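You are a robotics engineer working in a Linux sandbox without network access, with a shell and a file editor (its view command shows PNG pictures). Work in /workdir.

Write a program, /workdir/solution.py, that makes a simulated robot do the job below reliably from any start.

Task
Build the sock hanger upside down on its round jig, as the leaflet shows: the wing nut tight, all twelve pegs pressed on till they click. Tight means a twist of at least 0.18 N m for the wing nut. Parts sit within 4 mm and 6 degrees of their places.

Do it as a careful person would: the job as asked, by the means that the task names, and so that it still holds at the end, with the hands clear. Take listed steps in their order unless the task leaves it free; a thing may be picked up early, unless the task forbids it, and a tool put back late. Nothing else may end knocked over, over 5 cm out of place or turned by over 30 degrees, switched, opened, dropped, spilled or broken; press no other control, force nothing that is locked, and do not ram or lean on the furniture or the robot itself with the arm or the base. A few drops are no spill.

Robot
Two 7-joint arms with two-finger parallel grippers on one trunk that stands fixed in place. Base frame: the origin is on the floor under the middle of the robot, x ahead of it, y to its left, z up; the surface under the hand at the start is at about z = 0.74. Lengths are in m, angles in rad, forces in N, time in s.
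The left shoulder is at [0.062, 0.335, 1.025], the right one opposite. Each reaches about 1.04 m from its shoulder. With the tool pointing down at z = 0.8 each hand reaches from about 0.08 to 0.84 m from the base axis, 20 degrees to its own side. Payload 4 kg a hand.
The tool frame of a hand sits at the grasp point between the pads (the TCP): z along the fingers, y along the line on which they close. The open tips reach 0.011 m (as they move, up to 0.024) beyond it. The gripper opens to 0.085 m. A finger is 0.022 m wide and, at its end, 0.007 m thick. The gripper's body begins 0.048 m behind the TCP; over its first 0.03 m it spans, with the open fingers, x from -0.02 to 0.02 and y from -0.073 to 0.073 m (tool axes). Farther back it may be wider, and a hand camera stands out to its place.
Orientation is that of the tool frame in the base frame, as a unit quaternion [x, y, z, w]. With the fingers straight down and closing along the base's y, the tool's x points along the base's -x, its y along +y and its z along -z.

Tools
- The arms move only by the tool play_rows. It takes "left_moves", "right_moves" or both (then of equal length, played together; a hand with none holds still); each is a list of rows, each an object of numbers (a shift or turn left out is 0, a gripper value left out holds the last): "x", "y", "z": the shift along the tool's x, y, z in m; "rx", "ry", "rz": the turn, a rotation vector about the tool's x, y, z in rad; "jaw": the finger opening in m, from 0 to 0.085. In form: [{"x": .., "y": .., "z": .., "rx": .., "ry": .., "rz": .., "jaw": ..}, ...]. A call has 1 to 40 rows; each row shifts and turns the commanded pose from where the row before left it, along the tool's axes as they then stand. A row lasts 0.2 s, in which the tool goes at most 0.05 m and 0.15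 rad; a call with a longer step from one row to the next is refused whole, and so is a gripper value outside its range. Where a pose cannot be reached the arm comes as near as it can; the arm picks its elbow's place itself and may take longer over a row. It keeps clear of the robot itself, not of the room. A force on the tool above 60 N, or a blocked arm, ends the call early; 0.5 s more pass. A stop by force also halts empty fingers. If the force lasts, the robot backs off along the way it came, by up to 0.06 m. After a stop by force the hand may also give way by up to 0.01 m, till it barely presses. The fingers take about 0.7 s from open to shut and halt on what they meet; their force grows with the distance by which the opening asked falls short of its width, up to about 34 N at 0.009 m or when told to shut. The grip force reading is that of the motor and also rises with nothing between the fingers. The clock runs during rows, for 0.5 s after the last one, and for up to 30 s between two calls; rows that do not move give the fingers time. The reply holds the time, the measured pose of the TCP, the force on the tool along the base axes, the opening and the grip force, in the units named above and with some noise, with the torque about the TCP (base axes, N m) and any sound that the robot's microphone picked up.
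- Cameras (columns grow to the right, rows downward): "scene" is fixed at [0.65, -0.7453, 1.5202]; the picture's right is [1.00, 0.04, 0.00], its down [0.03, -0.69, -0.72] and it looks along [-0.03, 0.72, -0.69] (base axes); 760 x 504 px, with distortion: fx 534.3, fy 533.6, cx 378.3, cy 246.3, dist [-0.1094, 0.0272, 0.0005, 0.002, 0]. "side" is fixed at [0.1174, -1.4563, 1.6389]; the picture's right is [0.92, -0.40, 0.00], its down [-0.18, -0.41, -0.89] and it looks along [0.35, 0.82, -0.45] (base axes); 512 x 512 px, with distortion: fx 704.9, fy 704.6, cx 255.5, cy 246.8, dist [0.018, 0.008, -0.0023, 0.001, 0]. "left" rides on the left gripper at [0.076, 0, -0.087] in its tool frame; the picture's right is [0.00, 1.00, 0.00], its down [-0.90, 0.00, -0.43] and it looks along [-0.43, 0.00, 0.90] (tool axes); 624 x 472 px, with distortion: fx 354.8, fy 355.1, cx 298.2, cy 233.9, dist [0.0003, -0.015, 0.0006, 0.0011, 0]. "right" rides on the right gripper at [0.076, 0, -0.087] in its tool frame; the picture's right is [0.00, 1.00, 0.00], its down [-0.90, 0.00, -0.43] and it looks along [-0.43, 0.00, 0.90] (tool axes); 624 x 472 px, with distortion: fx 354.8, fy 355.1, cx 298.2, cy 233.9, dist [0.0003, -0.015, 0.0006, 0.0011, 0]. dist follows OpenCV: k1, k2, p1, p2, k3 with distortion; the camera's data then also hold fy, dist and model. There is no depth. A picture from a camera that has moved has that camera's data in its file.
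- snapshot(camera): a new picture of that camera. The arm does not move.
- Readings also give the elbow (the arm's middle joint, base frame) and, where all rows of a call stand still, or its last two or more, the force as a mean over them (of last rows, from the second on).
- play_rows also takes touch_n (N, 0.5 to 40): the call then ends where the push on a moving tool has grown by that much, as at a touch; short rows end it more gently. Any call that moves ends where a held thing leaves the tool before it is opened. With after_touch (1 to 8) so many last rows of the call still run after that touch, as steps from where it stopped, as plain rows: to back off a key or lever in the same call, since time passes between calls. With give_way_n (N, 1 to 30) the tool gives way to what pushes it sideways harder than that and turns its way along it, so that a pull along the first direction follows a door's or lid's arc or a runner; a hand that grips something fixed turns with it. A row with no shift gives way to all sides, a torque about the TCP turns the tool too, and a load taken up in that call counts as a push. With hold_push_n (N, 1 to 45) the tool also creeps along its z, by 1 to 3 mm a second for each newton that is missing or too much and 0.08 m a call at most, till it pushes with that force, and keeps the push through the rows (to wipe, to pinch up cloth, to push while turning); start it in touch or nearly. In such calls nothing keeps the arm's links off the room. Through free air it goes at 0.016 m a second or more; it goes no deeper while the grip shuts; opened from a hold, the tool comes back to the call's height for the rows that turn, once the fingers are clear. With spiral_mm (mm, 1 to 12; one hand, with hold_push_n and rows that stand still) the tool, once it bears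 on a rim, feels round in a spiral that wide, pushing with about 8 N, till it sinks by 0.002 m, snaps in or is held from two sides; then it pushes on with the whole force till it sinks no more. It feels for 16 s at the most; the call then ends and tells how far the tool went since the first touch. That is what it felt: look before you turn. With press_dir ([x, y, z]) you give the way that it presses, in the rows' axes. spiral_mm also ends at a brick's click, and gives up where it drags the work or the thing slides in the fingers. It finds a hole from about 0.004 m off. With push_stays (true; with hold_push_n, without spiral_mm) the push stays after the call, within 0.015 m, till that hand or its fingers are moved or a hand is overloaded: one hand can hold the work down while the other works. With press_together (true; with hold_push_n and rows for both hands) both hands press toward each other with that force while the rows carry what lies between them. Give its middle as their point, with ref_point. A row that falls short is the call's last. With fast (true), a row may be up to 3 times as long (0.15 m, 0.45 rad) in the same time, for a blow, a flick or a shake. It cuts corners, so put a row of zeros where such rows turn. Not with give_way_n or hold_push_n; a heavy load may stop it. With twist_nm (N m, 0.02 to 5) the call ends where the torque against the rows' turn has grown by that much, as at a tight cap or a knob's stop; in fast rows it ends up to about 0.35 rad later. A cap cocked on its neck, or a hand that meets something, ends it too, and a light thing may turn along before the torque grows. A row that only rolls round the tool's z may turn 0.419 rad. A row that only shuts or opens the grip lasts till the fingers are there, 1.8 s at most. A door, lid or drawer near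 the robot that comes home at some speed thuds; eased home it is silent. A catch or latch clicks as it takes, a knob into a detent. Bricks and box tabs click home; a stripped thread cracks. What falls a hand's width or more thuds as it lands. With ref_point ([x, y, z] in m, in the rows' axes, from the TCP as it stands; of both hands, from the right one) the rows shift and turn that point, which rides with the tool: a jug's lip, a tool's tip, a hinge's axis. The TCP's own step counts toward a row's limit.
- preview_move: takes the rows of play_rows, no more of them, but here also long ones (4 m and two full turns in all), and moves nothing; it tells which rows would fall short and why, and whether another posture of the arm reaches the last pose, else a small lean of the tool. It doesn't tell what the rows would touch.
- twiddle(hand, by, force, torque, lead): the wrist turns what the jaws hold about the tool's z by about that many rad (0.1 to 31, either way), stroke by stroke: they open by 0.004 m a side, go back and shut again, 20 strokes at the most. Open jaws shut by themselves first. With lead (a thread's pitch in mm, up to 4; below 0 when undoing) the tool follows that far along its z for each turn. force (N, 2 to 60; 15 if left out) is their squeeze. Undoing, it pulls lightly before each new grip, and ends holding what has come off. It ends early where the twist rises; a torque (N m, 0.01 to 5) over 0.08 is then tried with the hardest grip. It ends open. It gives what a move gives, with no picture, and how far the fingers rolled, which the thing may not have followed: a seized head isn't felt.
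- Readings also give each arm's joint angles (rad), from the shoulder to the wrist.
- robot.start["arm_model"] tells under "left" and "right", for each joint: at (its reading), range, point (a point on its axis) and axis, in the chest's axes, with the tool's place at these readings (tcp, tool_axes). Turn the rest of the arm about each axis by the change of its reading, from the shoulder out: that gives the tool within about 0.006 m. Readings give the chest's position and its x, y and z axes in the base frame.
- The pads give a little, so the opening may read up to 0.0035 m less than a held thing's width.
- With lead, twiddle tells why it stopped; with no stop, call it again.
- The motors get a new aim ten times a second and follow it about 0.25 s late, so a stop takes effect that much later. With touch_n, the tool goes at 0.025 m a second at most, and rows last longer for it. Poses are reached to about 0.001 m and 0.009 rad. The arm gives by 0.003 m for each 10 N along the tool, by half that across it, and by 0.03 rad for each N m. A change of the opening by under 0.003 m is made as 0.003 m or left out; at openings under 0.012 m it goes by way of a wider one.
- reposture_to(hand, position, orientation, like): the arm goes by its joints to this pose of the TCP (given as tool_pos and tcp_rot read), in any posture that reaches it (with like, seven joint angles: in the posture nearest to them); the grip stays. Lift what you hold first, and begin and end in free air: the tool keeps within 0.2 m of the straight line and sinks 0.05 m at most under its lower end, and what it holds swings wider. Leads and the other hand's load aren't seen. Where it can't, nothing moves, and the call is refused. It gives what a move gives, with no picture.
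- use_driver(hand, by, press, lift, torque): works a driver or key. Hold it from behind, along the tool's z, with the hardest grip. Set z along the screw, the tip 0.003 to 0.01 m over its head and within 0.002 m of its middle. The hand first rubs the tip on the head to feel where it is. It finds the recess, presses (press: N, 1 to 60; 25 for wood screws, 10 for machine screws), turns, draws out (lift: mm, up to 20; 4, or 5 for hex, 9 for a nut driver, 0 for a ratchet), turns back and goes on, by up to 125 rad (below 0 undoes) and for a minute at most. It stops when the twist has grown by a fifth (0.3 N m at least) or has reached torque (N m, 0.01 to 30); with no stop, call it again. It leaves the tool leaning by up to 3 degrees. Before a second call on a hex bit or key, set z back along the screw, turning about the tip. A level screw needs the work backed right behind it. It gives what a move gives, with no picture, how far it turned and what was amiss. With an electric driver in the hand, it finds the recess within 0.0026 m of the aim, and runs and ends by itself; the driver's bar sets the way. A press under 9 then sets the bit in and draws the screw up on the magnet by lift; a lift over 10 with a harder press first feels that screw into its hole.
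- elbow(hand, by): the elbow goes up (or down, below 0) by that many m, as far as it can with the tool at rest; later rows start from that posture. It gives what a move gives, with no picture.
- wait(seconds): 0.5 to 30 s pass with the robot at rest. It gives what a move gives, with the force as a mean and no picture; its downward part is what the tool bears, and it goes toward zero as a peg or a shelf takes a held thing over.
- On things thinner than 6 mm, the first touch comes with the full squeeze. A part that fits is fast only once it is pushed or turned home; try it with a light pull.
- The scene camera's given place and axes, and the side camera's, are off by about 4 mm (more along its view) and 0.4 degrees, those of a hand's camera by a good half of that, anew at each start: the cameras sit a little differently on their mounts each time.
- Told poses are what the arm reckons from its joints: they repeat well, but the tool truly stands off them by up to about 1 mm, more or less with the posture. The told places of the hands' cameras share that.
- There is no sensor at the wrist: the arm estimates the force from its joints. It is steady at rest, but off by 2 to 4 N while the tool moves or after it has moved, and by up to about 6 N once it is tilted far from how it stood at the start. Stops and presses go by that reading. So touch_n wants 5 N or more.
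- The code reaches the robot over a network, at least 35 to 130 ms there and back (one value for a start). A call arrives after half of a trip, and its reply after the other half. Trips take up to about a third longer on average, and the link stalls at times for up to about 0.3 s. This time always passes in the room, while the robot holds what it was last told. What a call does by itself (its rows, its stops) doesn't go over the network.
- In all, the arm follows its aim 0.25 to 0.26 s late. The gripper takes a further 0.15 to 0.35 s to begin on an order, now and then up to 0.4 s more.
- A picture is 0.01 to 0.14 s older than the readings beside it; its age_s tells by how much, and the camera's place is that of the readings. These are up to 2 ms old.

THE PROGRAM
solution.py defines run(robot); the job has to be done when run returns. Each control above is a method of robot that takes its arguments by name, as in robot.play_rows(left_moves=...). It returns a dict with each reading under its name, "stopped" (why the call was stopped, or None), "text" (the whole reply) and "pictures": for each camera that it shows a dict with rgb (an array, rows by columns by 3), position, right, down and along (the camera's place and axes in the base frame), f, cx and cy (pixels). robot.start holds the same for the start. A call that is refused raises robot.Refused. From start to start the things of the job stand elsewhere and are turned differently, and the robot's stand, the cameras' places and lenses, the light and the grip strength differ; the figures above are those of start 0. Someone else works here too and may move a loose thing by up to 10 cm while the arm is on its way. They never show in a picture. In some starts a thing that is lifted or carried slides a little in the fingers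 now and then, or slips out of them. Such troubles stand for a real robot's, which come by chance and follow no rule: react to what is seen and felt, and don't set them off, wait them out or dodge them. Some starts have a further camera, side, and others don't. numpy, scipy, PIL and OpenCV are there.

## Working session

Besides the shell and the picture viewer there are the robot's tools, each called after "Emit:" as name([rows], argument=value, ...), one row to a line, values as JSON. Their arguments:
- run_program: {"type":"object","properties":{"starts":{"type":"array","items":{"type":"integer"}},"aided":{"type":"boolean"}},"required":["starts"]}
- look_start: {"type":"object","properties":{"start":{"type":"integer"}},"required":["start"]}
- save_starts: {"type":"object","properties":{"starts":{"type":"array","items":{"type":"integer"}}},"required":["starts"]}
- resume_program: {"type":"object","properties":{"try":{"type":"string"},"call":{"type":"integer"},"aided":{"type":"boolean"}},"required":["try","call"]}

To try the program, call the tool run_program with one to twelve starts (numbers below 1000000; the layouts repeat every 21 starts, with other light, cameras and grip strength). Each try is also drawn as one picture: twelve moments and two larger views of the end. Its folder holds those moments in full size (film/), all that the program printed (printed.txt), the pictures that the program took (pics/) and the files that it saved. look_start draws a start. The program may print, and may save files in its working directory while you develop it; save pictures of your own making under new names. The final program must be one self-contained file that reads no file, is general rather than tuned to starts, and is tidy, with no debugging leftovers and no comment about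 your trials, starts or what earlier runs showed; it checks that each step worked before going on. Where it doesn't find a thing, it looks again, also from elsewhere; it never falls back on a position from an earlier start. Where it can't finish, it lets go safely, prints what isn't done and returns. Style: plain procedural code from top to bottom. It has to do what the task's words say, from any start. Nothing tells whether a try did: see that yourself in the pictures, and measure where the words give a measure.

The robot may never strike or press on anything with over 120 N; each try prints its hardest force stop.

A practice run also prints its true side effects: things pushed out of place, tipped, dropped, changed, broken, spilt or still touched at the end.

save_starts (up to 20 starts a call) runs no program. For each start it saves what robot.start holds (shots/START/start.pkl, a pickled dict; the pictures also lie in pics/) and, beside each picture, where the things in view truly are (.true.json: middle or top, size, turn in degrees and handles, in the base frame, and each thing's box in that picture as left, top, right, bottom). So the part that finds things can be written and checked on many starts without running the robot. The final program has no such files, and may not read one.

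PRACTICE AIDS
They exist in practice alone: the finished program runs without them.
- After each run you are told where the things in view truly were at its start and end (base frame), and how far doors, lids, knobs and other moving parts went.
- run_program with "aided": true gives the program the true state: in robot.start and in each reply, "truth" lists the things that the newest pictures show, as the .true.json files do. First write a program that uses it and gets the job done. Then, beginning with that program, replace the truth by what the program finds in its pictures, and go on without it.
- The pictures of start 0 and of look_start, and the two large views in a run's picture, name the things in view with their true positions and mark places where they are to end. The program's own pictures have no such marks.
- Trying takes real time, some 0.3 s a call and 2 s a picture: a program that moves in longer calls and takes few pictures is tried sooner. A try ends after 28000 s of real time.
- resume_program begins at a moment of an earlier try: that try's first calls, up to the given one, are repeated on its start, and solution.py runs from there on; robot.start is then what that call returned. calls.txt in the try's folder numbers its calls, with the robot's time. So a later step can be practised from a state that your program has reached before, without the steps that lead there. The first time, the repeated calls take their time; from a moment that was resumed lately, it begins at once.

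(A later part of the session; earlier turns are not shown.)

Emit:
run_program(starts=[108,109,110,111,112,115,116,117,118,119,120,121])

```text
start 108: the program ran to its end; ended at 2237 s after 907 calls; force stops 0; side effects: none; picture: runs/042_start108/film.png
truly, at the start (base frame, m): hanger arm middle [0.515, 0.312, 0.75], turned 90.0 degrees; hanger arm middle [0.568, 0.305, 0.75], turned 83.0 degrees; hanger arm middle [0.616, 0.309, 0.75], turned 89.0 degrees; hanger arm middle [0.67, 0.318, 0.75], turned 83.0 degrees; hanger arm middle [0.831, 0.271, 0.75], turned 105.0 degrees; hanger arm middle [0.745, 0.285, 0.75], turned 70.0 degrees; hub cover middle [0.737, -0.178, 0.744], turned -65.0 degrees; hanger peg middle [0.555, -0.218, 0.784], turned -90.0 degrees; hanger peg middle [0.555, -0.266, 0.784], turned -90.0 degrees; hanger peg middle [0.555, -0.314, 0.784], turned -90.0 degrees; hanger peg middle [0.555, -0.362, 0.784], turned -90.0 degrees; hanger peg middle [0.61, -0.218, 0.784], turned -90.0 degrees; hanger peg middle [0.61, -0.266, 0.784], turned -90.0 degrees; hanger peg middle [0.61, -0.314, 0.784], turned -90.0 degrees; hanger peg middle [0.61, -0.362, 0.784], turned -90.0 degrees; hanger peg middle [0.665, -0.218, 0.784], turned -90.0 degrees
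truly, at the end (base frame, m): hanger arm middle [0.612, -0.04, 0.833], turned -152.0 degrees; hanger arm middle [0.686, 0.08, 0.833], turned 89.0 degrees; hanger arm middle [0.756, 0.037, 0.833], turned 28.0 degrees; hanger arm middle [0.683, -0.084, 0.833], turned -92.0 degrees; hanger arm middle [0.616, 0.042, 0.833], turned 148.0 degrees; hanger arm middle [0.754, -0.045, 0.833], turned -32.0 degrees; hub cover middle [0.684, -0.002, 0.838], turned -132.0 degrees; hanger peg middle [0.756, -0.046, 0.868], turned -32.0 degrees; hanger peg middle [0.683, -0.086, 0.868], turned -92.0 degrees; hanger peg middle [0.8, -0.074, 0.868], turned -33.0 degrees; hanger peg middle [0.57, 0.071, 0.868], turned -33.0 degrees; hanger peg middle [0.666, -0.119, 0.749], turned -179.0 degrees; hanger peg middle [0.614, 0.043, 0.868], turned -33.0 degrees; hanger peg middle [0.804, 0.062, 0.868], turned 29.0 degrees; hanger peg middle [0.681, -0.138, 0.868], turned 88.0 degrees; hanger peg middle [0.758, 0.038, 0.868], turned 28.0 degrees
Stopped, because no further peg was found where it can be picked up. Not fitted: 1 x peg.

start 109: the program ran to its end; ended at 1492 s after 742 calls; force stops 0; side effects: none; picture: runs/042_start109/film.png
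truly, at the start (base frame, m): hanger arm middle [0.539, 0.296, 0.75], turned 90.0 degrees; hanger arm middle [0.589, 0.294, 0.75], turned 85.0 degrees; hanger arm middle [0.636, 0.302, 0.75], turned 85.0 degrees; hanger arm middle [0.687, 0.317, 0.75], turned 89.0 degrees; hanger arm middle [0.73, 0.326, 0.75], turned 85.0 degrees; hanger arm middle [0.811, 0.302, 0.75], turned 72.0 degrees; hub cover middle [0.82, -0.169, 0.744], turned -90.0 degrees; hanger peg middle [0.555, -0.218, 0.784], turned -90.0 degrees; hanger peg middle [0.555, -0.266, 0.784], turned -90.0 degrees; hanger peg middle [0.555, -0.314, 0.784], turned -90.0 degrees; hanger peg middle [0.555, -0.362, 0.784], turned -90.0 degrees; hanger peg middle [0.61, -0.218, 0.784], turned -90.0 degrees; hanger peg middle [0.61, -0.266, 0.784], turned -90.0 degrees; hanger peg middle [0.61, -0.314, 0.784], turned -90.0 degrees; hanger peg middle [0.61, -0.362, 0.784], turned -90.0 degrees; hanger peg middle [0.665, -0.218, 0.784], turned -90.0 degrees
truly, at the end (base frame, m): hanger arm middle [0.688, 0.082, 0.833], turned 88.0 degrees; hanger arm middle [0.754, -0.044, 0.833], turned -32.0 degrees; hanger arm middle [0.612, -0.038, 0.833], turned -153.0 degrees; hanger arm middle [0.757, 0.037, 0.833], turned 27.0 degrees; hanger arm middle [0.68, -0.082, 0.833], turned -94.0 degrees; hanger arm middle [0.616, 0.044, 0.833], turned 147.0 degrees; hub cover middle [0.684, 0.0, 0.838], turned -127.0 degrees; hanger peg middle [0.755, -0.045, 0.868], turned -33.0 degrees; hanger peg middle [0.61, -0.039, 0.868], turned 28.0 degrees; hanger peg middle [0.8, -0.073, 0.868], turned -33.0 degrees; hanger peg middle [0.564, -0.063, 0.868], turned -152.0 degrees; hanger peg middle [0.688, 0.084, 0.868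], turned -92.0 degrees; hanger peg middle [0.68, -0.084, 0.868], turned 86.0 degrees; hanger peg middle [0.689, 0.136, 0.868], turned 88.0 degrees; hanger peg middle [0.676, -0.136, 0.868], turned 86.0 degrees; hanger peg middle [0.759, 0.038, 0.868], turned 26.0 degrees

start 110: the program ran to its end; ended at 1114 s after 624 calls; force stops 0; side effects: none; picture: runs/042_start110/film.png
truly, at the start (base frame, m): hanger arm middle [0.526, 0.302, 0.75], turned 80.0 degrees; hanger arm middle [0.59, 0.331, 0.75], turned 93.0 degrees; hanger arm middle [0.637, 0.245, 0.75], turned 86.0 degrees; hanger arm middle [0.684, 0.295, 0.75], turned 93.0 degrees; hanger arm middle [0.743, 0.271, 0.75], turned 89.0 degrees; hanger arm middle [0.841, 0.308, 0.75], turned 90.0 degrees; hub cover middle [0.763, -0.203, 0.744], turned -103.0 degrees; hanger peg middle [0.555, -0.218, 0.784], turned -90.0 degrees; hanger peg middle [0.555, -0.266, 0.784], turned -90.0 degrees; hanger peg middle [0.555, -0.314, 0.784], turned -90.0 degrees; hanger peg middle [0.555, -0.362, 0.784], turned -90.0 degrees; hanger peg middle [0.61, -0.218, 0.784], turned -90.0 degrees; hanger peg middle [0.61, -0.266, 0.784], turned -90.0 degrees; hanger peg middle [0.61, -0.314, 0.784], turned -90.0 degrees; hanger peg middle [0.61, -0.362, 0.784], turned -90.0 degrees; hanger peg middle [0.665, -0.218, 0.784], turned -90.0 degrees
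truly, at the end (base frame, m): hanger arm middle [0.758, 0.038, 0.833], turned 27.0 degrees; hanger arm middle [0.682, -0.081, 0.833], turned -92.0 degrees; hanger arm middle [0.689, 0.082, 0.833], turned 88.0 degrees; hanger arm middle [0.755, -0.043, 0.833], turned -32.0 degrees; hanger arm middle [0.613, -0.039, 0.833], turned -152.0 degrees; hanger arm middle [0.616, 0.044, 0.833], turned 148.0 degrees; hub cover middle [0.685, 0.0, 0.838], turned -19.0 degrees; hanger peg middle [0.757, -0.044, 0.868], turned -32.0 degrees; hanger peg middle [0.612, -0.039, 0.868], turned -152.0 degrees; hanger peg middle [0.691, 0.136, 0.868], turned -91.0 degrees; hanger peg middle [0.566, -0.064, 0.868], turned -152.0 degrees; hanger peg middle [0.689, 0.084, 0.868], turned -92.0 degrees; hanger peg middle [0.682, -0.083, 0.868], turned -92.0 degrees; hanger peg middle [0.801, -0.071, 0.868], turned 148.0 degrees; hanger peg middle [0.57, 0.073, 0.868], turned 148.0 degrees; hanger peg middle [0.759, 0.039, 0.868], turned -153.0 degrees

start 111: the program ran to its end; ended at 1388 s after 712 calls; force stops 0; side effects: none; picture: runs/042_start111/film.png
truly, at the start (base frame, m): hanger arm middle [0.54, 0.313, 0.75], turned 89.0 degrees; hanger arm middle [0.584, 0.286, 0.75], turned 91.0 degrees; hanger arm middle [0.627, 0.301, 0.75], turned 86.0 degrees; hanger arm middle [0.684, 0.302, 0.75], turned 94.0 degrees; hanger arm middle [0.825, 0.249, 0.75], turned 97.0 degrees; hanger arm middle [0.744, 0.207, 0.75], turned 91.0 degrees; hub cover middle [0.782, -0.238, 0.744], turned -96.0 degrees; hanger peg middle [0.555, -0.218, 0.784], turned -90.0 degrees; hanger peg middle [0.555, -0.266, 0.784], turned -90.0 degrees; hanger peg middle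 [0.555, -0.314, 0.784], turned -90.0 degrees; hanger peg middle [0.555, -0.362, 0.784], turned -90.0 degrees; hanger peg middle [0.61, -0.218, 0.784], turned -90.0 degrees; hanger peg middle [0.61, -0.266, 0.784], turned -90.0 degrees; hanger peg middle [0.61, -0.314, 0.784], turned -90.0 degrees; hanger peg middle [0.61, -0.362, 0.784], turned -90.0 degrees; hanger peg middle [0.665, -0.218, 0.784], turned -90.0 degrees
truly, at the end (base frame, m): hanger arm middle [0.681, -0.083, 0.833], turned -93.0 degrees; hanger arm middle [0.757, 0.037, 0.833], turned 27.0 degrees; hanger arm middle [0.612, -0.039, 0.833], turned -152.0 degrees; hanger arm middle [0.753, -0.045, 0.833], turned -32.0 degrees; hanger arm middle [0.615, 0.043, 0.833], turned 147.0 degrees; hanger arm middle [0.687, 0.081, 0.833], turned 88.0 degrees; hub cover middle [0.684, 0.0, 0.838], turned -42.0 degrees; hanger peg middle [0.755, -0.046, 0.868], turned 147.0 degrees; hanger peg middle [0.61, -0.04, 0.868], turned -152.0 degrees; hanger peg middle [0.799, -0.074, 0.868], turned 147.0 degrees; hanger peg middle [0.564, -0.065, 0.868], turned 28.0 degrees; hanger peg middle [0.687, 0.083, 0.868], turned -92.0 degrees; hanger peg middle [0.681, -0.085, 0.868], turned -93.0 degrees; hanger peg middle [0.689, 0.135, 0.868], turned 88.0 degrees; hanger peg middle [0.678, -0.137, 0.868], turned 88.0 degrees; hanger peg middle [0.759, 0.037, 0.868], turned -153.0 degrees

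start 112: the program ran to its end; ended at 1221 s after 682 calls; force stops 0; side effects: none; picture: runs/042_start112/film.png
truly, at the start (base frame, m): hanger arm middle [0.518, 0.2, 0.75], turned 96.0 degrees; hanger arm middle [0.587, 0.227, 0.75], turned 90.0 degrees; hanger arm middle [0.633, 0.304, 0.75], turned 98.0 degrees; hanger arm middle [0.69, 0.199, 0.75], turned 87.0 degrees; hanger arm middle [0.732, 0.205, 0.75], turned 93.0 degrees; hanger arm middle [0.843, 0.28, 0.75], turned 96.0 degrees; hub cover middle [0.75, -0.22, 0.744], turned -110.0 degrees; hanger peg middle [0.555, -0.218, 0.784], turned -90.0 degrees; hanger peg middle [0.555, -0.266, 0.784], turned -90.0 degrees; hanger peg middle [0.555, -0.314, 0.784], turned -90.0 degrees; hanger peg middle [0.555, -0.362, 0.784], turned -90.0 degrees; hanger peg middle [0.61, -0.218, 0.784], turned -90.0 degrees; hanger peg middle [0.61, -0.266, 0.784], turned -90.0 degrees; hanger peg middle [0.61, -0.314, 0.784], turned -90.0 degrees; hanger peg middle [0.61, -0.362, 0.784], turned -90.0 degrees; hanger peg middle [0.665, -0.218, 0.784], turned -90.0 degrees
truly, at the end (base frame, m): hanger arm middle [0.758, 0.036, 0.833], turned 26.0 degrees; hanger arm middle [0.616, 0.045, 0.833], turned 146.0 degrees; hanger arm middle [0.753, -0.045, 0.833], turned -34.0 degrees; hanger arm middle [0.689, 0.082, 0.833], turned 87.0 degrees; hanger arm middle [0.612, -0.037, 0.833], turned -153.0 degrees; hanger arm middle [0.679, -0.082, 0.833], turned -94.0 degrees; hub cover middle [0.685, 0.0, 0.838], turned -32.0 degrees; hanger peg middle [0.754, -0.046, 0.868], turned 146.0 degrees; hanger peg middle [0.61, -0.037, 0.868], turned -154.0 degrees; hanger peg middle [0.798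, -0.075, 0.868], turned -35.0 degrees; hanger peg middle [0.563, -0.061, 0.868], turned -153.0 degrees; hanger peg middle [0.689, 0.084, 0.868], turned -92.0 degrees; hanger peg middle [0.679, -0.084, 0.868], turned 86.0 degrees; hanger peg middle [0.692, 0.136, 0.868], turned 88.0 degrees; hanger peg middle [0.676, -0.136, 0.868], turned -94.0 degrees; hanger peg middle [0.76, 0.037, 0.868], turned -154.0 degrees

start 115: the program ran to its end; ended at 1264 s after 661 calls; force stops 0; side effects: none; picture: runs/042_start115/film.png
truly, at the start (base frame, m): hanger arm middle [0.512, 0.281, 0.75], turned 97.0 degrees; hanger arm middle [0.584, 0.262, 0.75], turned 81.0 degrees; hanger arm middle [0.637, 0.308, 0.75], turned 94.0 degrees; hanger arm middle [0.685, 0.314, 0.75], turned 87.0 degrees; hanger arm middle [0.811, 0.203, 0.75], turned 88.0 degrees; hanger arm middle [0.752, 0.328, 0.75], turned 92.0 degrees; hub cover middle [0.846, -0.107, 0.744], turned -73.0 degrees; hanger peg middle [0.555, -0.218, 0.784], turned -90.0 degrees; hanger peg middle [0.555, -0.266, 0.784], turned -90.0 degrees; hanger peg middle [0.555, -0.314, 0.784], turned -90.0 degrees; hanger peg middle [0.555, -0.362, 0.784], turned -90.0 degrees; hanger peg middle [0.61, -0.218, 0.784], turned -90.0 degrees; hanger peg middle [0.61, -0.266, 0.784], turned -90.0 degrees; hanger peg middle [0.61, -0.314, 0.784], turned -90.0 degrees; hanger peg middle [0.61, -0.362, 0.784], turned -90.0 degrees; hanger peg middle [0.665, -0.218, 0.784], turned -90.0 degrees
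truly, at the end (base frame, m): hanger arm middle [0.687, 0.082, 0.833], turned 89.0 degrees; hanger arm middle [0.755, -0.042, 0.833], turned -31.0 degrees; hanger arm middle [0.757, 0.04, 0.833], turned 29.0 degrees; hanger arm middle [0.682, -0.081, 0.833], turned -92.0 degrees; hanger arm middle [0.616, 0.043, 0.833], turned 148.0 degrees; hanger arm middle [0.613, -0.038, 0.833], turned -152.0 degrees; hub cover middle [0.685, 0.0, 0.838], turned -10.0 degrees; hanger peg middle [0.687, 0.084, 0.868], turned -90.0 degrees; hanger peg middle [0.611, -0.039, 0.868], turned -152.0 degrees; hanger peg middle [0.688, 0.136, 0.868], turned 90.0 degrees; hanger peg middle [0.564, -0.063, 0.868], turned 27.0 degrees; hanger peg middle [0.756, -0.043, 0.868], turned 149.0 degrees; hanger peg middle [0.614, 0.045, 0.868], turned -32.0 degrees; hanger peg middle [0.801, -0.07, 0.868], turned 149.0 degrees; hanger peg middle [0.57, 0.072, 0.868], turned -31.0 degrees; hanger peg middle [0.759, 0.041, 0.868], turned -151.0 degrees

start 116: the program ran to its end; ended at 1298 s after 686 calls; force stops 0; side effects: none; picture: runs/042_start116/film.png
truly, at the start (base frame, m): hanger arm middle [0.524, 0.251, 0.75], turned 83.0 degrees; hanger arm middle [0.579, 0.256, 0.75], turned 96.0 degrees; hanger arm middle [0.636, 0.216, 0.75], turned 85.0 degrees; hanger arm middle [0.684, 0.273, 0.75], turned 92.0 degrees; hanger arm middle [0.726, 0.254, 0.75], turned 82.0 degrees; hanger arm middle [0.836, 0.307, 0.75], turned 55.0 degrees; hub cover middle [0.783, -0.205, 0.744], turned -118.0 degrees; hanger peg middle [0.555, -0.218, 0.784], turned -90.0 degrees; hanger peg middle [0.555, -0.266, 0.784], turned -90.0 degrees; hanger peg middle [0.555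, -0.314, 0.784], turned -90.0 degrees; hanger peg middle [0.555, -0.362, 0.784], turned -90.0 degrees; hanger peg middle [0.61, -0.218, 0.784], turned -90.0 degrees; hanger peg middle [0.61, -0.266, 0.784], turned -90.0 degrees; hanger peg middle [0.61, -0.314, 0.784], turned -90.0 degrees; hanger peg middle [0.61, -0.362, 0.784], turned -90.0 degrees; hanger peg middle [0.665, -0.218, 0.784], turned -90.0 degrees
truly, at the end (base frame, m): hanger arm middle [0.753, -0.046, 0.833], turned -33.0 degrees; hanger arm middle [0.758, 0.035, 0.833], turned 27.0 degrees; hanger arm middle [0.689, 0.079, 0.833], turned 86.0 degrees; hanger arm middle [0.617, 0.043, 0.833], turned 146.0 degrees; hanger arm middle [0.612, -0.039, 0.833], turned -153.0 degrees; hanger arm middle [0.68, -0.084, 0.833], turned -93.0 degrees; hub cover middle [0.685, -0.002, 0.838], turned -67.0 degrees; hanger peg middle [0.563, -0.063, 0.868], turned -153.0 degrees; hanger peg middle [0.68, -0.086, 0.868], turned 87.0 degrees; hanger peg middle [0.693, 0.133, 0.868], turned -93.0 degrees; hanger peg middle [0.677, -0.138, 0.868], turned 87.0 degrees; hanger peg middle [0.689, 0.081, 0.868], turned -93.0 degrees; hanger peg middle [0.615, 0.044, 0.868], turned -34.0 degrees; hanger peg middle [0.806, 0.06, 0.868], turned -153.0 degrees; hanger peg middle [0.572, 0.073, 0.868], turned -33.0 degrees; hanger peg middle [0.76, 0.036, 0.868], turned 26.0 degrees

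start 117: the program ran to its end; ended at 1245 s after 660 calls; force stops 0; side effects: none; picture: runs/042_start117/film.png
truly, at the start (base frame, m): hanger arm middle [0.522, 0.28, 0.75], turned 91.0 degrees; hanger arm middle [0.57, 0.233, 0.75], turned 79.0 degrees; hanger arm middle [0.627, 0.244, 0.75], turned 88.0 degrees; hanger arm middle [0.674, 0.235, 0.75], turned 79.0 degrees; hanger arm middle [0.831, 0.179, 0.75], turned 74.0 degrees; hanger arm middle [0.75, 0.278, 0.75], turned 64.0 degrees; hub cover middle [0.873, -0.161, 0.744], turned -80.0 degrees; hanger peg middle [0.555, -0.218, 0.784], turned -90.0 degrees; hanger peg middle [0.555, -0.266, 0.784], turned -90.0 degrees; hanger peg middle [0.555, -0.314, 0.784], turned -90.0 degrees; hanger peg middle [0.555, -0.362, 0.784], turned -90.0 degrees; hanger peg middle [0.61, -0.218, 0.784], turned -90.0 degrees; hanger peg middle [0.61, -0.266, 0.784], turned -90.0 degrees; hanger peg middle [0.61, -0.314, 0.784], turned -90.0 degrees; hanger peg middle [0.61, -0.362, 0.784], turned -90.0 degrees; hanger peg middle [0.665, -0.218, 0.784], turned -90.0 degrees
truly, at the end (base frame, m): hanger arm middle [0.681, -0.081, 0.833], turned -93.0 degrees; hanger arm middle [0.755, -0.042, 0.833], turned -31.0 degrees; hanger arm middle [0.612, -0.036, 0.833], turned -153.0 degrees; hanger arm middle [0.687, 0.083, 0.833], turned 89.0 degrees; hanger arm middle [0.616, 0.045, 0.833], turned 147.0 degrees; hanger arm middle [0.757, 0.04, 0.833], turned 28.0 degrees; hub cover middle [0.685, 0.001, 0.838], turned -92.0 degrees; hanger peg middle [0.756, -0.043, 0.868], turned 149.0 degrees; hanger peg middle [0.61, -0.037, 0.868], turned -154.0 degrees; hanger peg middle [0.801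, -0.07, 0.868], turned 149.0 degrees; hanger peg middle [0.564, -0.06, 0.868], turned 26.0 degrees; hanger peg middle [0.687, 0.085, 0.868], turned -91.0 degrees; hanger peg middle [0.681, -0.083, 0.868], turned 87.0 degrees; hanger peg middle [0.688, 0.137, 0.868], turned 89.0 degrees; hanger peg middle [0.679, -0.135, 0.868], turned 87.0 degrees; hanger peg middle [0.759, 0.041, 0.868], turned 29.0 degrees

start 118: the program ran to its end; ended at 1430 s after 768 calls; force stops 0; side effects: none; picture: runs/042_start118/film.png
truly, at the start (base frame, m): hanger arm middle [0.512, 0.324, 0.75], turned 93.0 degrees; hanger arm middle [0.581, 0.2, 0.75], turned 79.0 degrees; hanger arm middle [0.637, 0.212, 0.75], turned 86.0 degrees; hanger arm middle [0.687, 0.241, 0.75], turned 96.0 degrees; hanger arm middle [0.732, 0.228, 0.75], turned 97.0 degrees; hanger arm middle [0.82, 0.202, 0.75], turned 76.0 degrees; hub cover middle [0.753, -0.165, 0.744], turned -89.0 degrees; hanger peg middle [0.555, -0.218, 0.784], turned -90.0 degrees; hanger peg middle [0.555, -0.266, 0.784], turned -90.0 degrees; hanger peg middle [0.555, -0.314, 0.784], turned -90.0 degrees; hanger peg middle [0.555, -0.362, 0.784], turned -90.0 degrees; hanger peg middle [0.61, -0.218, 0.784], turned -90.0 degrees; hanger peg middle [0.61, -0.266, 0.784], turned -90.0 degrees; hanger peg middle [0.61, -0.314, 0.784], turned -90.0 degrees; hanger peg middle [0.61, -0.362, 0.784], turned -90.0 degrees; hanger peg middle [0.665, -0.218, 0.784], turned -90.0 degrees
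truly, at the end (base frame, m): hanger arm middle [0.755, -0.043, 0.833], turned -32.0 degrees; hanger arm middle [0.612, -0.037, 0.833], turned -152.0 degrees; hanger arm middle [0.689, 0.082, 0.833], turned 87.0 degrees; hanger arm middle [0.758, 0.038, 0.833], turned 27.0 degrees; hanger arm middle [0.617, 0.045, 0.833], turned 147.0 degrees; hanger arm middle [0.681, -0.081, 0.833], turned -93.0 degrees; hub cover middle [0.685, 0.001, 0.838], turned -159.0 degrees; hanger peg middle [0.756, -0.044, 0.868], turned 148.0 degrees; hanger peg middle [0.681, -0.083, 0.868], turned -93.0 degrees; hanger peg middle [0.692, 0.136, 0.868], turned -92.0 degrees; hanger peg middle [0.678, -0.135, 0.868], turned 87.0 degrees; hanger peg middle [0.689, 0.084, 0.868], turned -92.0 degrees; hanger peg middle [0.564, -0.062, 0.868], turned -152.0 degrees; hanger peg middle [0.806, 0.063, 0.868], turned 27.0 degrees; hanger peg middle [0.572, 0.075, 0.868], turned -33.0 degrees; hanger peg middle [0.76, 0.039, 0.868], turned 28.0 degrees

start 119: the program ran to its end; ended at 2542 s after 700 calls; force stops 0; side effects: none; picture: runs/042_start119/film.png
truly, at the start (base frame, m): hanger arm middle [0.542, 0.323, 0.75], turned 88.0 degrees; hanger arm middle [0.582, 0.169, 0.75], turned 101.0 degrees; hanger arm middle [0.609, 0.32, 0.75], turned 71.0 degrees; hanger arm middle [0.683, 0.252, 0.75], turned 96.0 degrees; hanger arm middle [0.862, 0.148, 0.75], turned 59.0 degrees; hanger arm middle [0.742, 0.255, 0.75], turned 107.0 degrees; hub cover middle [0.766, -0.198, 0.744], turned -98.0 degrees; hanger peg middle [0.555, -0.218, 0.784], turned -90.0 degrees; hanger peg middle [0.555, -0.266, 0.784], turned -90.0 degrees; hanger peg middle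 [0.555, -0.314, 0.784], turned -90.0 degrees; hanger peg middle [0.555, -0.362, 0.784], turned -90.0 degrees; hanger peg middle [0.61, -0.218, 0.784], turned -90.0 degrees; hanger peg middle [0.61, -0.266, 0.784], turned -90.0 degrees; hanger peg middle [0.61, -0.314, 0.784], turned -90.0 degrees; hanger peg middle [0.61, -0.362, 0.784], turned -90.0 degrees; hanger peg middle [0.665, -0.218, 0.784], turned -90.0 degrees
truly, at the end (base frame, m): hanger arm middle [0.758, 0.04, 0.833], turned 27.0 degrees; hanger arm middle [0.689, 0.084, 0.833], turned 87.0 degrees; hanger arm middle [0.754, -0.042, 0.833], turned -33.0 degrees; hanger arm middle [0.612, -0.035, 0.833], turned -152.0 degrees; hanger arm middle [0.681, -0.079, 0.833], turned -94.0 degrees; hanger arm middle [0.617, 0.048, 0.833], turned 146.0 degrees; hub cover middle [0.685, 0.003, 0.838], turned -17.0 degrees; hanger peg middle [0.555, -0.218, 0.784], turned -90.0 degrees; hanger peg middle [0.555, -0.266, 0.784], turned -90.0 degrees; hanger peg middle [0.555, -0.314, 0.784], turned -90.0 degrees; hanger peg middle [0.555, -0.362, 0.784], turned -90.0 degrees; hanger peg middle [0.61, -0.218, 0.784], turned -90.0 degrees; hanger peg middle [0.61, -0.266, 0.784], turned -90.0 degrees; hanger peg middle [0.61, -0.314, 0.784], turned -90.0 degrees; hanger peg middle [0.61, -0.362, 0.784], turned -90.0 degrees; hanger peg middle [0.665, -0.218, 0.784], turned -90.0 degrees
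Stopped, because no further wing nut was found where it can be picked up. Not fitted: 1 x wing nut, 12 x peg.

start 120: the program ran to its end; ended at 1303 s after 711 calls; force stops 0; side effects: none; picture: runs/042_start120/film.png
truly, at the start (base frame, m): hanger arm middle [0.514, 0.293, 0.75], turned 95.0 degrees; hanger arm middle [0.578, 0.218, 0.75], turned 79.0 degrees; hanger arm middle [0.627, 0.262, 0.75], turned 94.0 degrees; hanger arm middle [0.666, 0.241, 0.75], turned 88.0 degrees; hanger arm middle [0.731, 0.251, 0.75], turned 86.0 degrees; hanger arm middle [0.767, 0.257, 0.75], turned 91.0 degrees; hub cover middle [0.859, -0.24, 0.744], turned -87.0 degrees; hanger peg middle [0.555, -0.218, 0.784], turned -90.0 degrees; hanger peg middle [0.555, -0.266, 0.784], turned -90.0 degrees; hanger peg middle [0.555, -0.314, 0.784], turned -90.0 degrees; hanger peg middle [0.555, -0.362, 0.784], turned -90.0 degrees; hanger peg middle [0.61, -0.218, 0.784], turned -90.0 degrees; hanger peg middle [0.61, -0.266, 0.784], turned -90.0 degrees; hanger peg middle [0.61, -0.314, 0.784], turned -90.0 degrees; hanger peg middle [0.61, -0.362, 0.784], turned -90.0 degrees; hanger peg middle [0.665, -0.218, 0.784], turned -90.0 degrees
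truly, at the end (base frame, m): hanger arm middle [0.758, 0.037, 0.833], turned 27.0 degrees; hanger arm middle [0.689, 0.082, 0.833], turned 87.0 degrees; hanger arm middle [0.612, -0.038, 0.833], turned -153.0 degrees; hanger arm middle [0.681, -0.082, 0.833], turned -93.0 degrees; hanger arm middle [0.753, -0.045, 0.833], turned -33.0 degrees; hanger arm middle [0.616, 0.043, 0.833], turned 148.0 degrees; hub cover middle [0.685, -0.001, 0.838], turned -64.0 degrees; hanger peg middle [0.755, -0.046, 0.868], turned 147.0 degrees; hanger peg middle [0.61, -0.039, 0.868], turned -152.0 degrees; hanger peg middle [0.799, -0.074, 0.868], turned -34.0 degrees; hanger peg middle [0.564, -0.063, 0.869], turned 28.0 degrees; hanger peg middle [0.689, 0.084, 0.868], turned -93.0 degrees; hanger peg middle [0.681, -0.084, 0.868], turned 87.0 degrees; hanger peg middle [0.692, 0.136, 0.868], turned 87.0 degrees; hanger peg middle [0.678, -0.136, 0.868], turned -93.0 degrees; hanger peg middle [0.759, 0.038, 0.868], turned 26.0 degrees

start 121: the program ran to its end; ended at 1139 s after 626 calls; force stops 0; side effects: none; picture: runs/042_start121/film.png
truly, at the start (base frame, m): hanger arm middle [0.534, 0.286, 0.75], turned 82.0 degrees; hanger arm middle [0.58, 0.286, 0.75], turned 93.0 degrees; hanger arm middle [0.625, 0.243, 0.75], turned 81.0 degrees; hanger arm middle [0.681, 0.277, 0.75], turned 98.0 degrees; hanger arm middle [0.731, 0.205, 0.75], turned 85.0 degrees; hanger arm middle [0.861, 0.241, 0.75], turned 121.0 degrees; hub cover middle [0.822, -0.204, 0.744], turned -99.0 degrees; hanger peg middle [0.555, -0.218, 0.784], turned -90.0 degrees; hanger peg middle [0.555, -0.266, 0.784], turned -90.0 degrees; hanger peg middle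 [0.555, -0.314, 0.784], turned -90.0 degrees; hanger peg middle [0.555, -0.362, 0.784], turned -90.0 degrees; hanger peg middle [0.61, -0.218, 0.784], turned -90.0 degrees; hanger peg middle [0.61, -0.266, 0.784], turned -90.0 degrees; hanger peg middle [0.61, -0.314, 0.784], turned -90.0 degrees; hanger peg middle [0.61, -0.362, 0.784], turned -90.0 degrees; hanger peg middle [0.665, -0.218, 0.784], turned -90.0 degrees
truly, at the end (base frame, m): hanger arm middle [0.758, 0.037, 0.833], turned 28.0 degrees; hanger arm middle [0.755, -0.045, 0.833], turned -31.0 degrees; hanger arm middle [0.614, -0.041, 0.833], turned -151.0 degrees; hanger arm middle [0.616, 0.041, 0.833], turned 149.0 degrees; hanger arm middle [0.687, 0.08, 0.833], turned 88.0 degrees; hanger arm middle [0.683, -0.083, 0.833], turned -92.0 degrees; hub cover middle [0.685, -0.002, 0.838], turned -39.0 degrees; hanger peg middle [0.688, 0.082, 0.868], turned 88.0 degrees; hanger peg middle [0.612, -0.042, 0.868], turned -152.0 degrees; hanger peg middle [0.689, 0.134, 0.868], turned 89.0 degrees; hanger peg middle [0.566, -0.067, 0.868], turned -151.0 degrees; hanger peg middle [0.757, -0.046, 0.868], turned 149.0 degrees; hanger peg middle [0.614, 0.042, 0.868], turned 149.0 degrees; hanger peg middle [0.801, -0.073, 0.868], turned 149.0 degrees; hanger peg middle [0.57, 0.069, 0.868], turned 149.0 degrees; hanger peg middle [0.76, 0.038, 0.868], turned 28.0 degrees
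```

```bash
cd /workdir && ls runs/042_start119 runs/042_start119/film && cat runs/042_start1*/printed.txt && ls runs/042_start119/pics | wc -l && wc -l src/*.py
```

```text
runs/042_start119:
calls.txt
film
film.png
pics
printed.txt
solution.py

runs/042_start119/film:
00_0s.png
01_63s.png
02_117s.png
03_195s.png
04_315s.png
05_493s.png
06_686s.png
07_986s.png
08_1251s.png
09_1616s.png
10_2036s.png
11_2542s.png
Stopped, because no further peg was found where it can be picked up. Not fitted: 1 x peg.
Stopped, because no further wing nut was found where it can be picked up. Not fitted: 1 x wing nut, 12 x peg.
508
  163 src/a_base.py
  143 src/b_models.py
  229 src/c_vision.py
  191 src/d_motion.py
  235 src/e_find.py
  220 src/f_plan.py
  190 src/g_handle.py
  249 src/h_job.py
   92 src/z_debug.py
 1712 total
```

View /workdir/runs/042_start119/film.png

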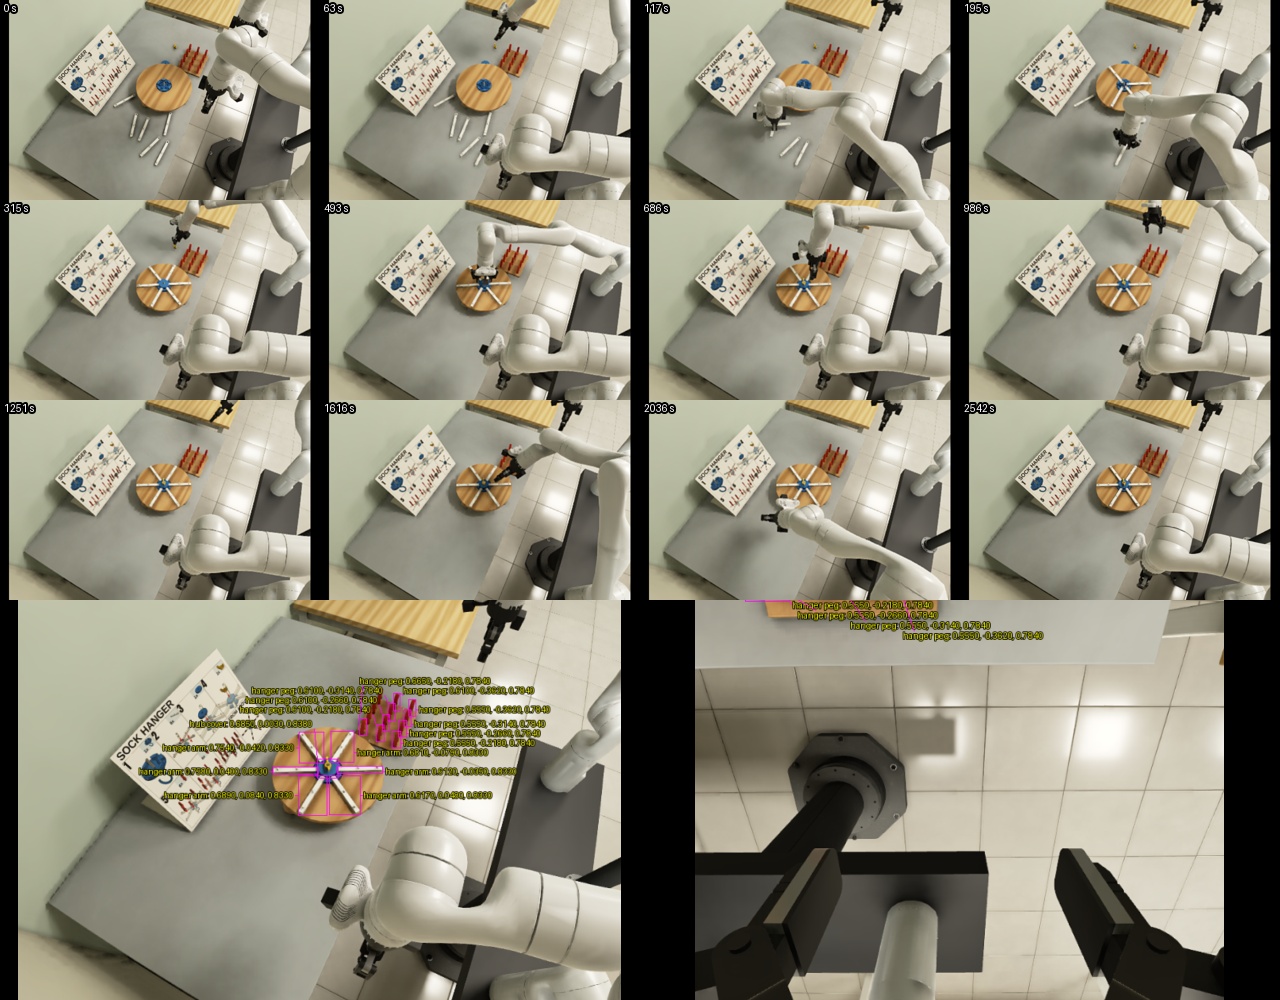

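View /workdir/runs/042_start108/film.png

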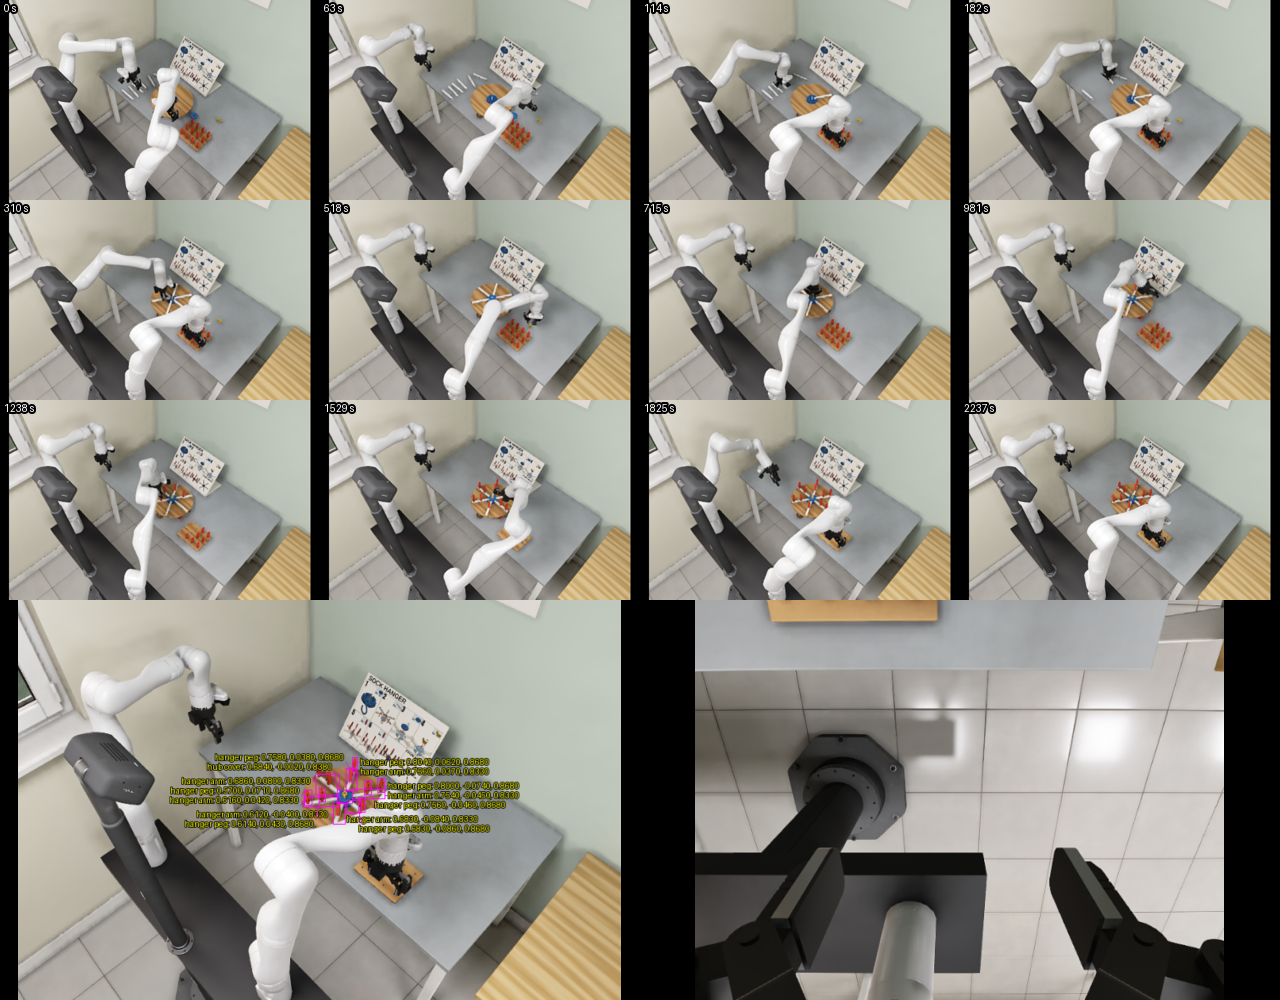

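```bash
cd /workdir && cat src/a_base.py src/b_models.py
```

```text
"""Builds the sock hanger on its jig: six arms, the cover, the wing nut, then the inner and the outer pegs.

Every part is found in the hand cameras' pictures by fitting its shape to the edges seen there.
Poses are 4 x 4 matrices in the base frame; lengths are in m, except that shapes are drawn in mm.
"""
import contextlib
import functools
import itertools

import cv2
import numpy as np
from scipy.ndimage import minimum_filter1d
from scipy.spatial.transform import Rotation

MM = 0.001
DEG = np.pi / 180
UP = np.array([0.0, 0.0, 1.0])


# ---------------------------------------------------------------- frames

def frame(position=(0, 0, 0), rotvec=(0, 0, 0)):
    pose = np.eye(4)
    pose[:3, :3] = cv2.Rodrigues(np.array(rotvec, float))[0]
    pose[:3, 3] = position
    return pose


def spin(angle):
    return frame(rotvec=(0, 0, angle))


def raised(pose, height):
    return frame(height * UP) @ pose


def inv(pose):
    back = np.eye(4)
    back[:3, :3] = pose[:3, :3].T
    back[:3, 3] = -pose[:3, :3].T @ pose[:3, 3]
    return back


def apply(pose, points):
    return np.asarray(points, float) @ pose[:3, :3].T + pose[:3, 3]


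def rotvec_of(pose):
    return Rotation.from_matrix(pose[:3, :3]).as_rotvec()


def length(vectors):
    return np.linalg.norm(vectors, axis=-1)


def unit(vectors):
    return vectors / np.maximum(length(vectors), 1e-12)[..., None]


def azimuth(vector):
    return np.arctan2(vector[1], vector[0])


def level_way(angle):
    return np.array([np.cos(angle), np.sin(angle), 0.0])


def yaw_of(pose):
    return azimuth(pose[:3, 0])


def is_upright(pose, within=18 * DEG):
    return pose[2, 2] > np.cos(within)


def without(items, item):
    return [other for other in items if other is not item]


def nearest_turn(angle, wanted, period=2 * np.pi):
    return angle + period * np.round((wanted - angle) / period)


# ---------------------------------------------------------------- shapes

def circle(radius, x=0.0, y=0.0, corners=16):
    angles = 2 * np.pi * np.arange(corners) / corners
    return np.stack([x + radius * np.cos(angles), y + radius * np.sin(angles)], 1)


def turned(outline, angle):
    return np.array(outline, float) @ spin(angle)[:2, :2].T


def loop(outline, z):
    return [(x, y, z) for x, y in list(outline) + [outline[0]]]


def prism(outline, low, high, top=None):
    return np.array([loop(outline, low)[:-1], loop(outline if top is None else top, high)[:-1]], float)


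def box(x0, x1, y0, y1, low, high):
    return prism([(x0, y0), (x1, y0), (x1, y1), (x0, y1)], low, high)


def plate(profile, half_thickness, side=1):
    """A flat solid drawn in the x-z plane, mirrored in x where side is -1."""
    return prism(profile, -half_thickness, half_thickness)[..., [0, 2, 1]] * (side, 1, 1)


def shape(solids=(), lines=()):
    """A body made of convex solids (two rings of corners each) and of lines that show on it."""
    corners, edges, sides, planes, starts, marks = [], [], [], [], [], []
    for solid in solids:
        count, first, face = solid.shape[1], len(corners), len(planes)
        low, high = solid * MM
        normals = np.r_[np.cross(np.roll(low, -1, 0) - high, np.roll(high, -1, 0) - low),
                        [np.cross(ring, np.roll(ring, -1, 0)).sum(0) for ring in (low, high)]]
        anchors = np.r_[low, low[:1], high[:1]]
        normals = unit(normals * np.sign(((anchors - solid.mean((0, 1)) * MM) * normals).sum(1))[:, None])
        starts.append(face)
        planes += list(np.c_[normals, -(normals * anchors).sum(1)])
        corners += list(low) + list(high)
        for i in range(count):
            j = (i + 1) % count
            edges += [(first + i, first + j), (first + count + i, first + count + j), (first + j, first + count + j)]
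            sides += [(face + i, face + count), (face + i, face + count + 1), (face + i, face + j)]
    dots = [np.linspace(corners[a], corners[b], int(length(corners[a] - corners[b]) / (6 * MM)) + 2) for a, b in edges]
    dots += [solid.mean((0, 1))[None] * MM for solid in solids]
    for line in lines:
        marks += [(len(corners) + i, len(corners) + i + 1) for i in range(len(line) - 1)]
        corners += list(np.array(line, float) * MM)
    return {"solids": [solid.reshape(-1, 3) * MM for solid in solids], "corners": np.array(corners),
            "edges": np.array(edges, int).reshape(-1, 2), "sides": np.array(sides, int).reshape(-1, 2),
            "planes": np.array(planes).reshape(-1, 4), "starts": np.array(starts, int),
            "marks": np.array(marks, int).reshape(-1, 2),
            "dots": np.unique(np.concatenate(dots + [np.zeros((0, 3))]).round(5), axis=0)}


def first_hit(body, eye, points):
    """Where the rays from the eye to the points first meet the body, as a share of their length."""
    if not body["solids"] or not len(points):
        return np.full(len(points), np.inf)
    normals = body["planes"][:, :3]
    rate = (points - eye) @ normals.T
    share = -(normals @ eye + body["planes"][:, 3]) / np.where(np.abs(rate) < 1e-12, 1e-12, rate)
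    enter = np.maximum.reduceat(np.where(rate <= -1e-12, share, 0), body["starts"], axis=1)
    leave = np.minimum.reduceat(np.where(rate > -1e-12, share, np.inf), body["starts"], axis=1)
    return np.where(enter < leave, enter, np.inf).min(1)


def gap_between(body, pose, other, other_pose, enough=0.02):
    """The free space between two bodies, counted up to enough; below zero where they overlap."""
    gap = enough
    for solid, dots, relative in ((body, other["dots"], inv(pose) @ other_pose),
                                  (other, body["dots"], inv(other_pose) @ pose)):
        dots = apply(relative, dots)
        dots = dots[((dots > solid["corners"].min(0) - enough) & (dots < solid["corners"].max(0) + enough)).all(1)]
        if len(dots):
            heights = dots @ solid["planes"][:, :3].T + solid["planes"][:, 3]
            gap = min(gap, np.maximum.reduceat(heights, solid["starts"], axis=1).min())
    return gap


# ---------------------------------------------------------------- the hanger's parts and the jig

JIG_HEIGHT = 82.5 * MM
JIG_RADIUS = 154 * MM
PIN_RADIUS = 21 * MM
BOLT_TOP = 34.9 * MM
ARM_HEIGHT = 11 * MM
STUD_TOP = 20.2 * MM
STUDS = (63.5 * MM, 116 * MM)
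COVER_HEIGHT = 9.2 * MM
PEG_HEIGHT = 68 * MM
BOARD_HEIGHT = 10.5 * MM


def hub_shape():
    block = [(28.35, -6.8), (37.3, -12.4), (39.4, 0), (37.3, 12.4), (28.35, 6.8)]
    blocks = [turned(block, (30 + 60 * k) * DEG) for k in range(6)]
    pins = circle(PIN_RADIUS / MM, corners=6)
    solids = [prism(outline, 0, 7.46) for outline in blocks]
    solids += [prism(circle(3, *pin, corners=8), 0, 9.9) for pin in pins] + [prism(circle(4), 0, 33.9)]
    lines = [loop(outline, 7.46) for outline in blocks] + [loop(circle(2.13, *pin, corners=12), 10.9) for pin in pins]
    return shape(solids, lines + [loop(circle(3.06, corners=12), 34.9)])


def jig_shape():
    """The round top, with one of its three legs toward the robot."""
    legs = circle(-121, corners=3)
    return shape([prism(circle(JIG_RADIUS / MM, corners=48), -13, 0)]
                 + [prism(circle(14, *leg, corners=8), -79, -13) for leg in legs]
                 + [prism(circle(28, *leg, corners=12), -82.5, -79) for leg in legs])


def arm_shapes():
    """The whole arm; then its top and its two flanks alone, as only the face that is up stands out in a picture."""
    def studs(radius):
        return [prism(circle(radius, x / MM, corners=12), 10.7, 19.9) for x in STUDS]

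    return ([shape([prism(circle(7.05), low, 10.7), box(5.5, 129.7, -6.27, 6.27, low, 10.7), *studs(2.8)], [loop(circle(3.6), 10.3)])
             for low in (0, 10)]
            + [shape([box(-4.5, 129.7, side * 5.5, side * 6.27, 0.2, 10.7), *studs(2.3)]) for side in (1, -1)])


def peg_shape():
    solids = [prism(circle(6.63), 0, 10.5), box(-2, 2, -4.7, 4.7, 10.5, 38)]
    lever = [[(8.6, 13.2), (11, 13.6), (7.4, 38.3), (2, 38.3)], [(0, 38.3), (7.4, 38.3), (7.2, 55.3), (0, 55.3)],
             [(0, 55.3), (7.2, 55.3), (3.7, 66.7), (2.9, 67.9), (0, 64.3)]]
    lips = [[(side * 3.1, -5.3, 67.9), (side * 3.1, 5.3, 67.9)] for side in (-1, 1)]
    return shape(solids + [plate(profile, 5.8, side) for profile in lever for side in (-1, 1)], lips)


def nut_shape():
    wing = [(7, 2.4), (16.2, 5.6), (21.8, 14.1), (20.3, 21.8), (14.1, 21.8), (7, 12.8)]
    solids = [prism(circle(8.1, corners=24), 0, 12.4, circle(8.8, corners=24))]
    return shape(solids + [plate(wing, 2.24, side) for side in (-1, 1)], [loop(circle(4.3), 11.7)])


def cover_shape():
    return shape([prism(circle(26.5, corners=48), 0, 9.2)], [loop(circle(4.5), 8.5)])


def excess(more, less, low, high):
    return np.clip(((more - less) / (more + less + 20) - low) / (high - low), 0, 1)


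def tints(rgb):
    """For each colour of part, a picture that is about 1 higher on such a part than beside it."""
    red, green, blue = np.moveaxis(rgb, 2, 0)
    return {"red": excess(red, green + np.maximum(green - blue, 0), 0.04, 0.28), "blue": excess(blue, red, 0.08, 0.35),
            "yellow": excess(green, blue, 0.15, 0.6), "white": np.log(rgb.min(2) + 10) / 0.4}


def lying(tip, roll):
    return frame(rotvec=(tip * DEG, 0, 0)) @ spin(roll * DEG)


# Of each kind of part: "period" is the turn after which it looks the same, "turns" are the ways in which it may sit
# in its place, and "rests" those in which it may lie about. "grips" are points (mm) to move it by. A fallen one is
# stood up by its "pinch" (point, width) and rights itself from a tilt of "slack" degrees.
ARM_BODY, *ARM_FACES = arm_shapes()
HUB = {"name": "hub", "body": hub_shape(), "tint": None}
HUB_DISC = {"name": "hub", "body": shape([prism(circle(41, corners=48), 0, 6)]), "tint": "blue", "period": 6 * DEG,
            "middle": (0, 0, 3 * MM)}
ARM = {"name": "arm", "count": 6, "body": ARM_BODY, "tint": "white", "middle": (61 * MM, 0, 5.5 * MM),
       "period": 360 * DEG, "turns": [0], "rests": [np.eye(4), lying(90, 0), lying(-90, 0)],
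       "grips": [(48, 0, 6), (84, 0, 6), (63.5, 0, 18)], "pinch": ((63.5, 0, 23), 0.0056), "slack": 35}
COVER = {"name": "cover", "count": 1, "body": cover_shape(), "tint": "blue", "middle": (0, 0, 4.6 * MM),
         "period": 6 * DEG, "turns": range(0, 360, 30), "rests": [np.eye(4)],
         "grips": [(0, 0, 4.6)], "pinch": ((0, 0, 4.6), 0.053), "slack": 40}
NUT = {"name": "wing nut", "count": 1, "body": nut_shape(), "tint": "yellow", "middle": (0, 0, 9 * MM),
       "period": 180 * DEG, "turns": range(0, 360, 15),
       "rests": [np.eye(4), lying(87, 17), lying(87, -17), lying(108, 0), lying(180, 0)],
       "grips": [(0, 0, 7), (20, 0, 18), (-20, 0, 18)], "pinch": ((0, 0, 16), 0.0425), "slack": 12}
PEG = {"name": "peg", "count": 12, "body": peg_shape(), "tint": "red", "middle": (0, 0, 34 * MM),
       "period": 180 * DEG, "turns": [0, 180], "rests": [np.eye(4), lying(91, 0), lying(95, 90)],
       "grips": [(0, 0, 48), (0, 0, 30), (0, 0, 62), (0, 0, 5)], "pinch": ((0, 0, 48), 0.014), "slack": 0}
JIG = jig_shape()
BOARD_PATCH = shape([box(-30, 30, -30, 30, -10.5, -4), prism(circle(2.6, corners=8), -4, 9)])


# ---------------------------------------------------------------- the hands

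OPEN = 0.085
MOUNT = frame((0.0755, 0, -0.0872), (0, -25.5 * DEG, 0)) @ spin(90 * DEG)


def tip_length(opening):
    """How far the finger tips reach beyond the TCP; they swing on links."""
    return np.sqrt(0.05715 ** 2 - (opening / 2 - 0.0055) ** 2) - 0.03275


def finger_solids(opening):
    inner, tip = opening / 2 / MM, tip_length(opening) / MM
    links = [(inner + 3, tip - 38), (inner + 14, tip - 37), (inner + 33, tip - 44), (68, -70), (7, -84)]
    links = np.array([[(side * (14.5 + 0.085 * (tip - 37 - z)), y, z) for y, z in links] for side in (-1, 1)])
    finger = [box(-11, 11, inner, inner + 7, tip - 38, tip), box(-9, 9, inner + 7, inner + 13.5, tip - 40, tip - 6), links]
    palm = plate([(-20, -48), (20, -48), (43, -85), (-43, -85)], 16)[..., [1, 0, 2]]
    return [solid * (1, side, 1) for solid in finger for side in (-1, 1)] + [palm]


@functools.lru_cache(maxsize=None)
def hand_shape(opening):
    camera = plate([(35, -127), (77, -116), (99, -106), (89, -83), (64, -93), (35, -115)], 16)
    return shape(finger_solids(opening) + [camera, box(-20, 20, -68, 68, -100, -70), box(-57, -30, -20, 20, -122, -84),
                                           prism(circle(40, corners=12), -190, -100), box(30, 80, -48, 48, -172, -138),
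                                           prism(circle(48, corners=12), -355, -190)])


def pads_shape():
    """The edges of the two wide open pads, as the hand's own camera sees them."""
    lines, tip, root = [], 10.8, -26.6
    for side in (-1, 1):
        face, seam, back = side * 42.55, side * 44.05, side * 49.15
        lines += [[(11, back, tip - 3), (11, back, root + 1)], [(11, seam, tip - 3), (11, seam, root + 1)],
                  [(11, back - 0.7 * side, root), (11, seam + 0.7 * side, root)],
                  [(-11, face, tip - 4), (-11, face, root + 1)], [(8, face, tip), (-8, face, tip)],
                  [(-11, face + 0.4 * side, root), (-11, face + 2.5 * side, root)],
                  [(10.5, back - side, tip - 2.8), (10.5, face + side, tip - 2.8)]]
    return shape(lines=lines)


PADS = {"name": "pads", "body": pads_shape(), "tint": None}
```

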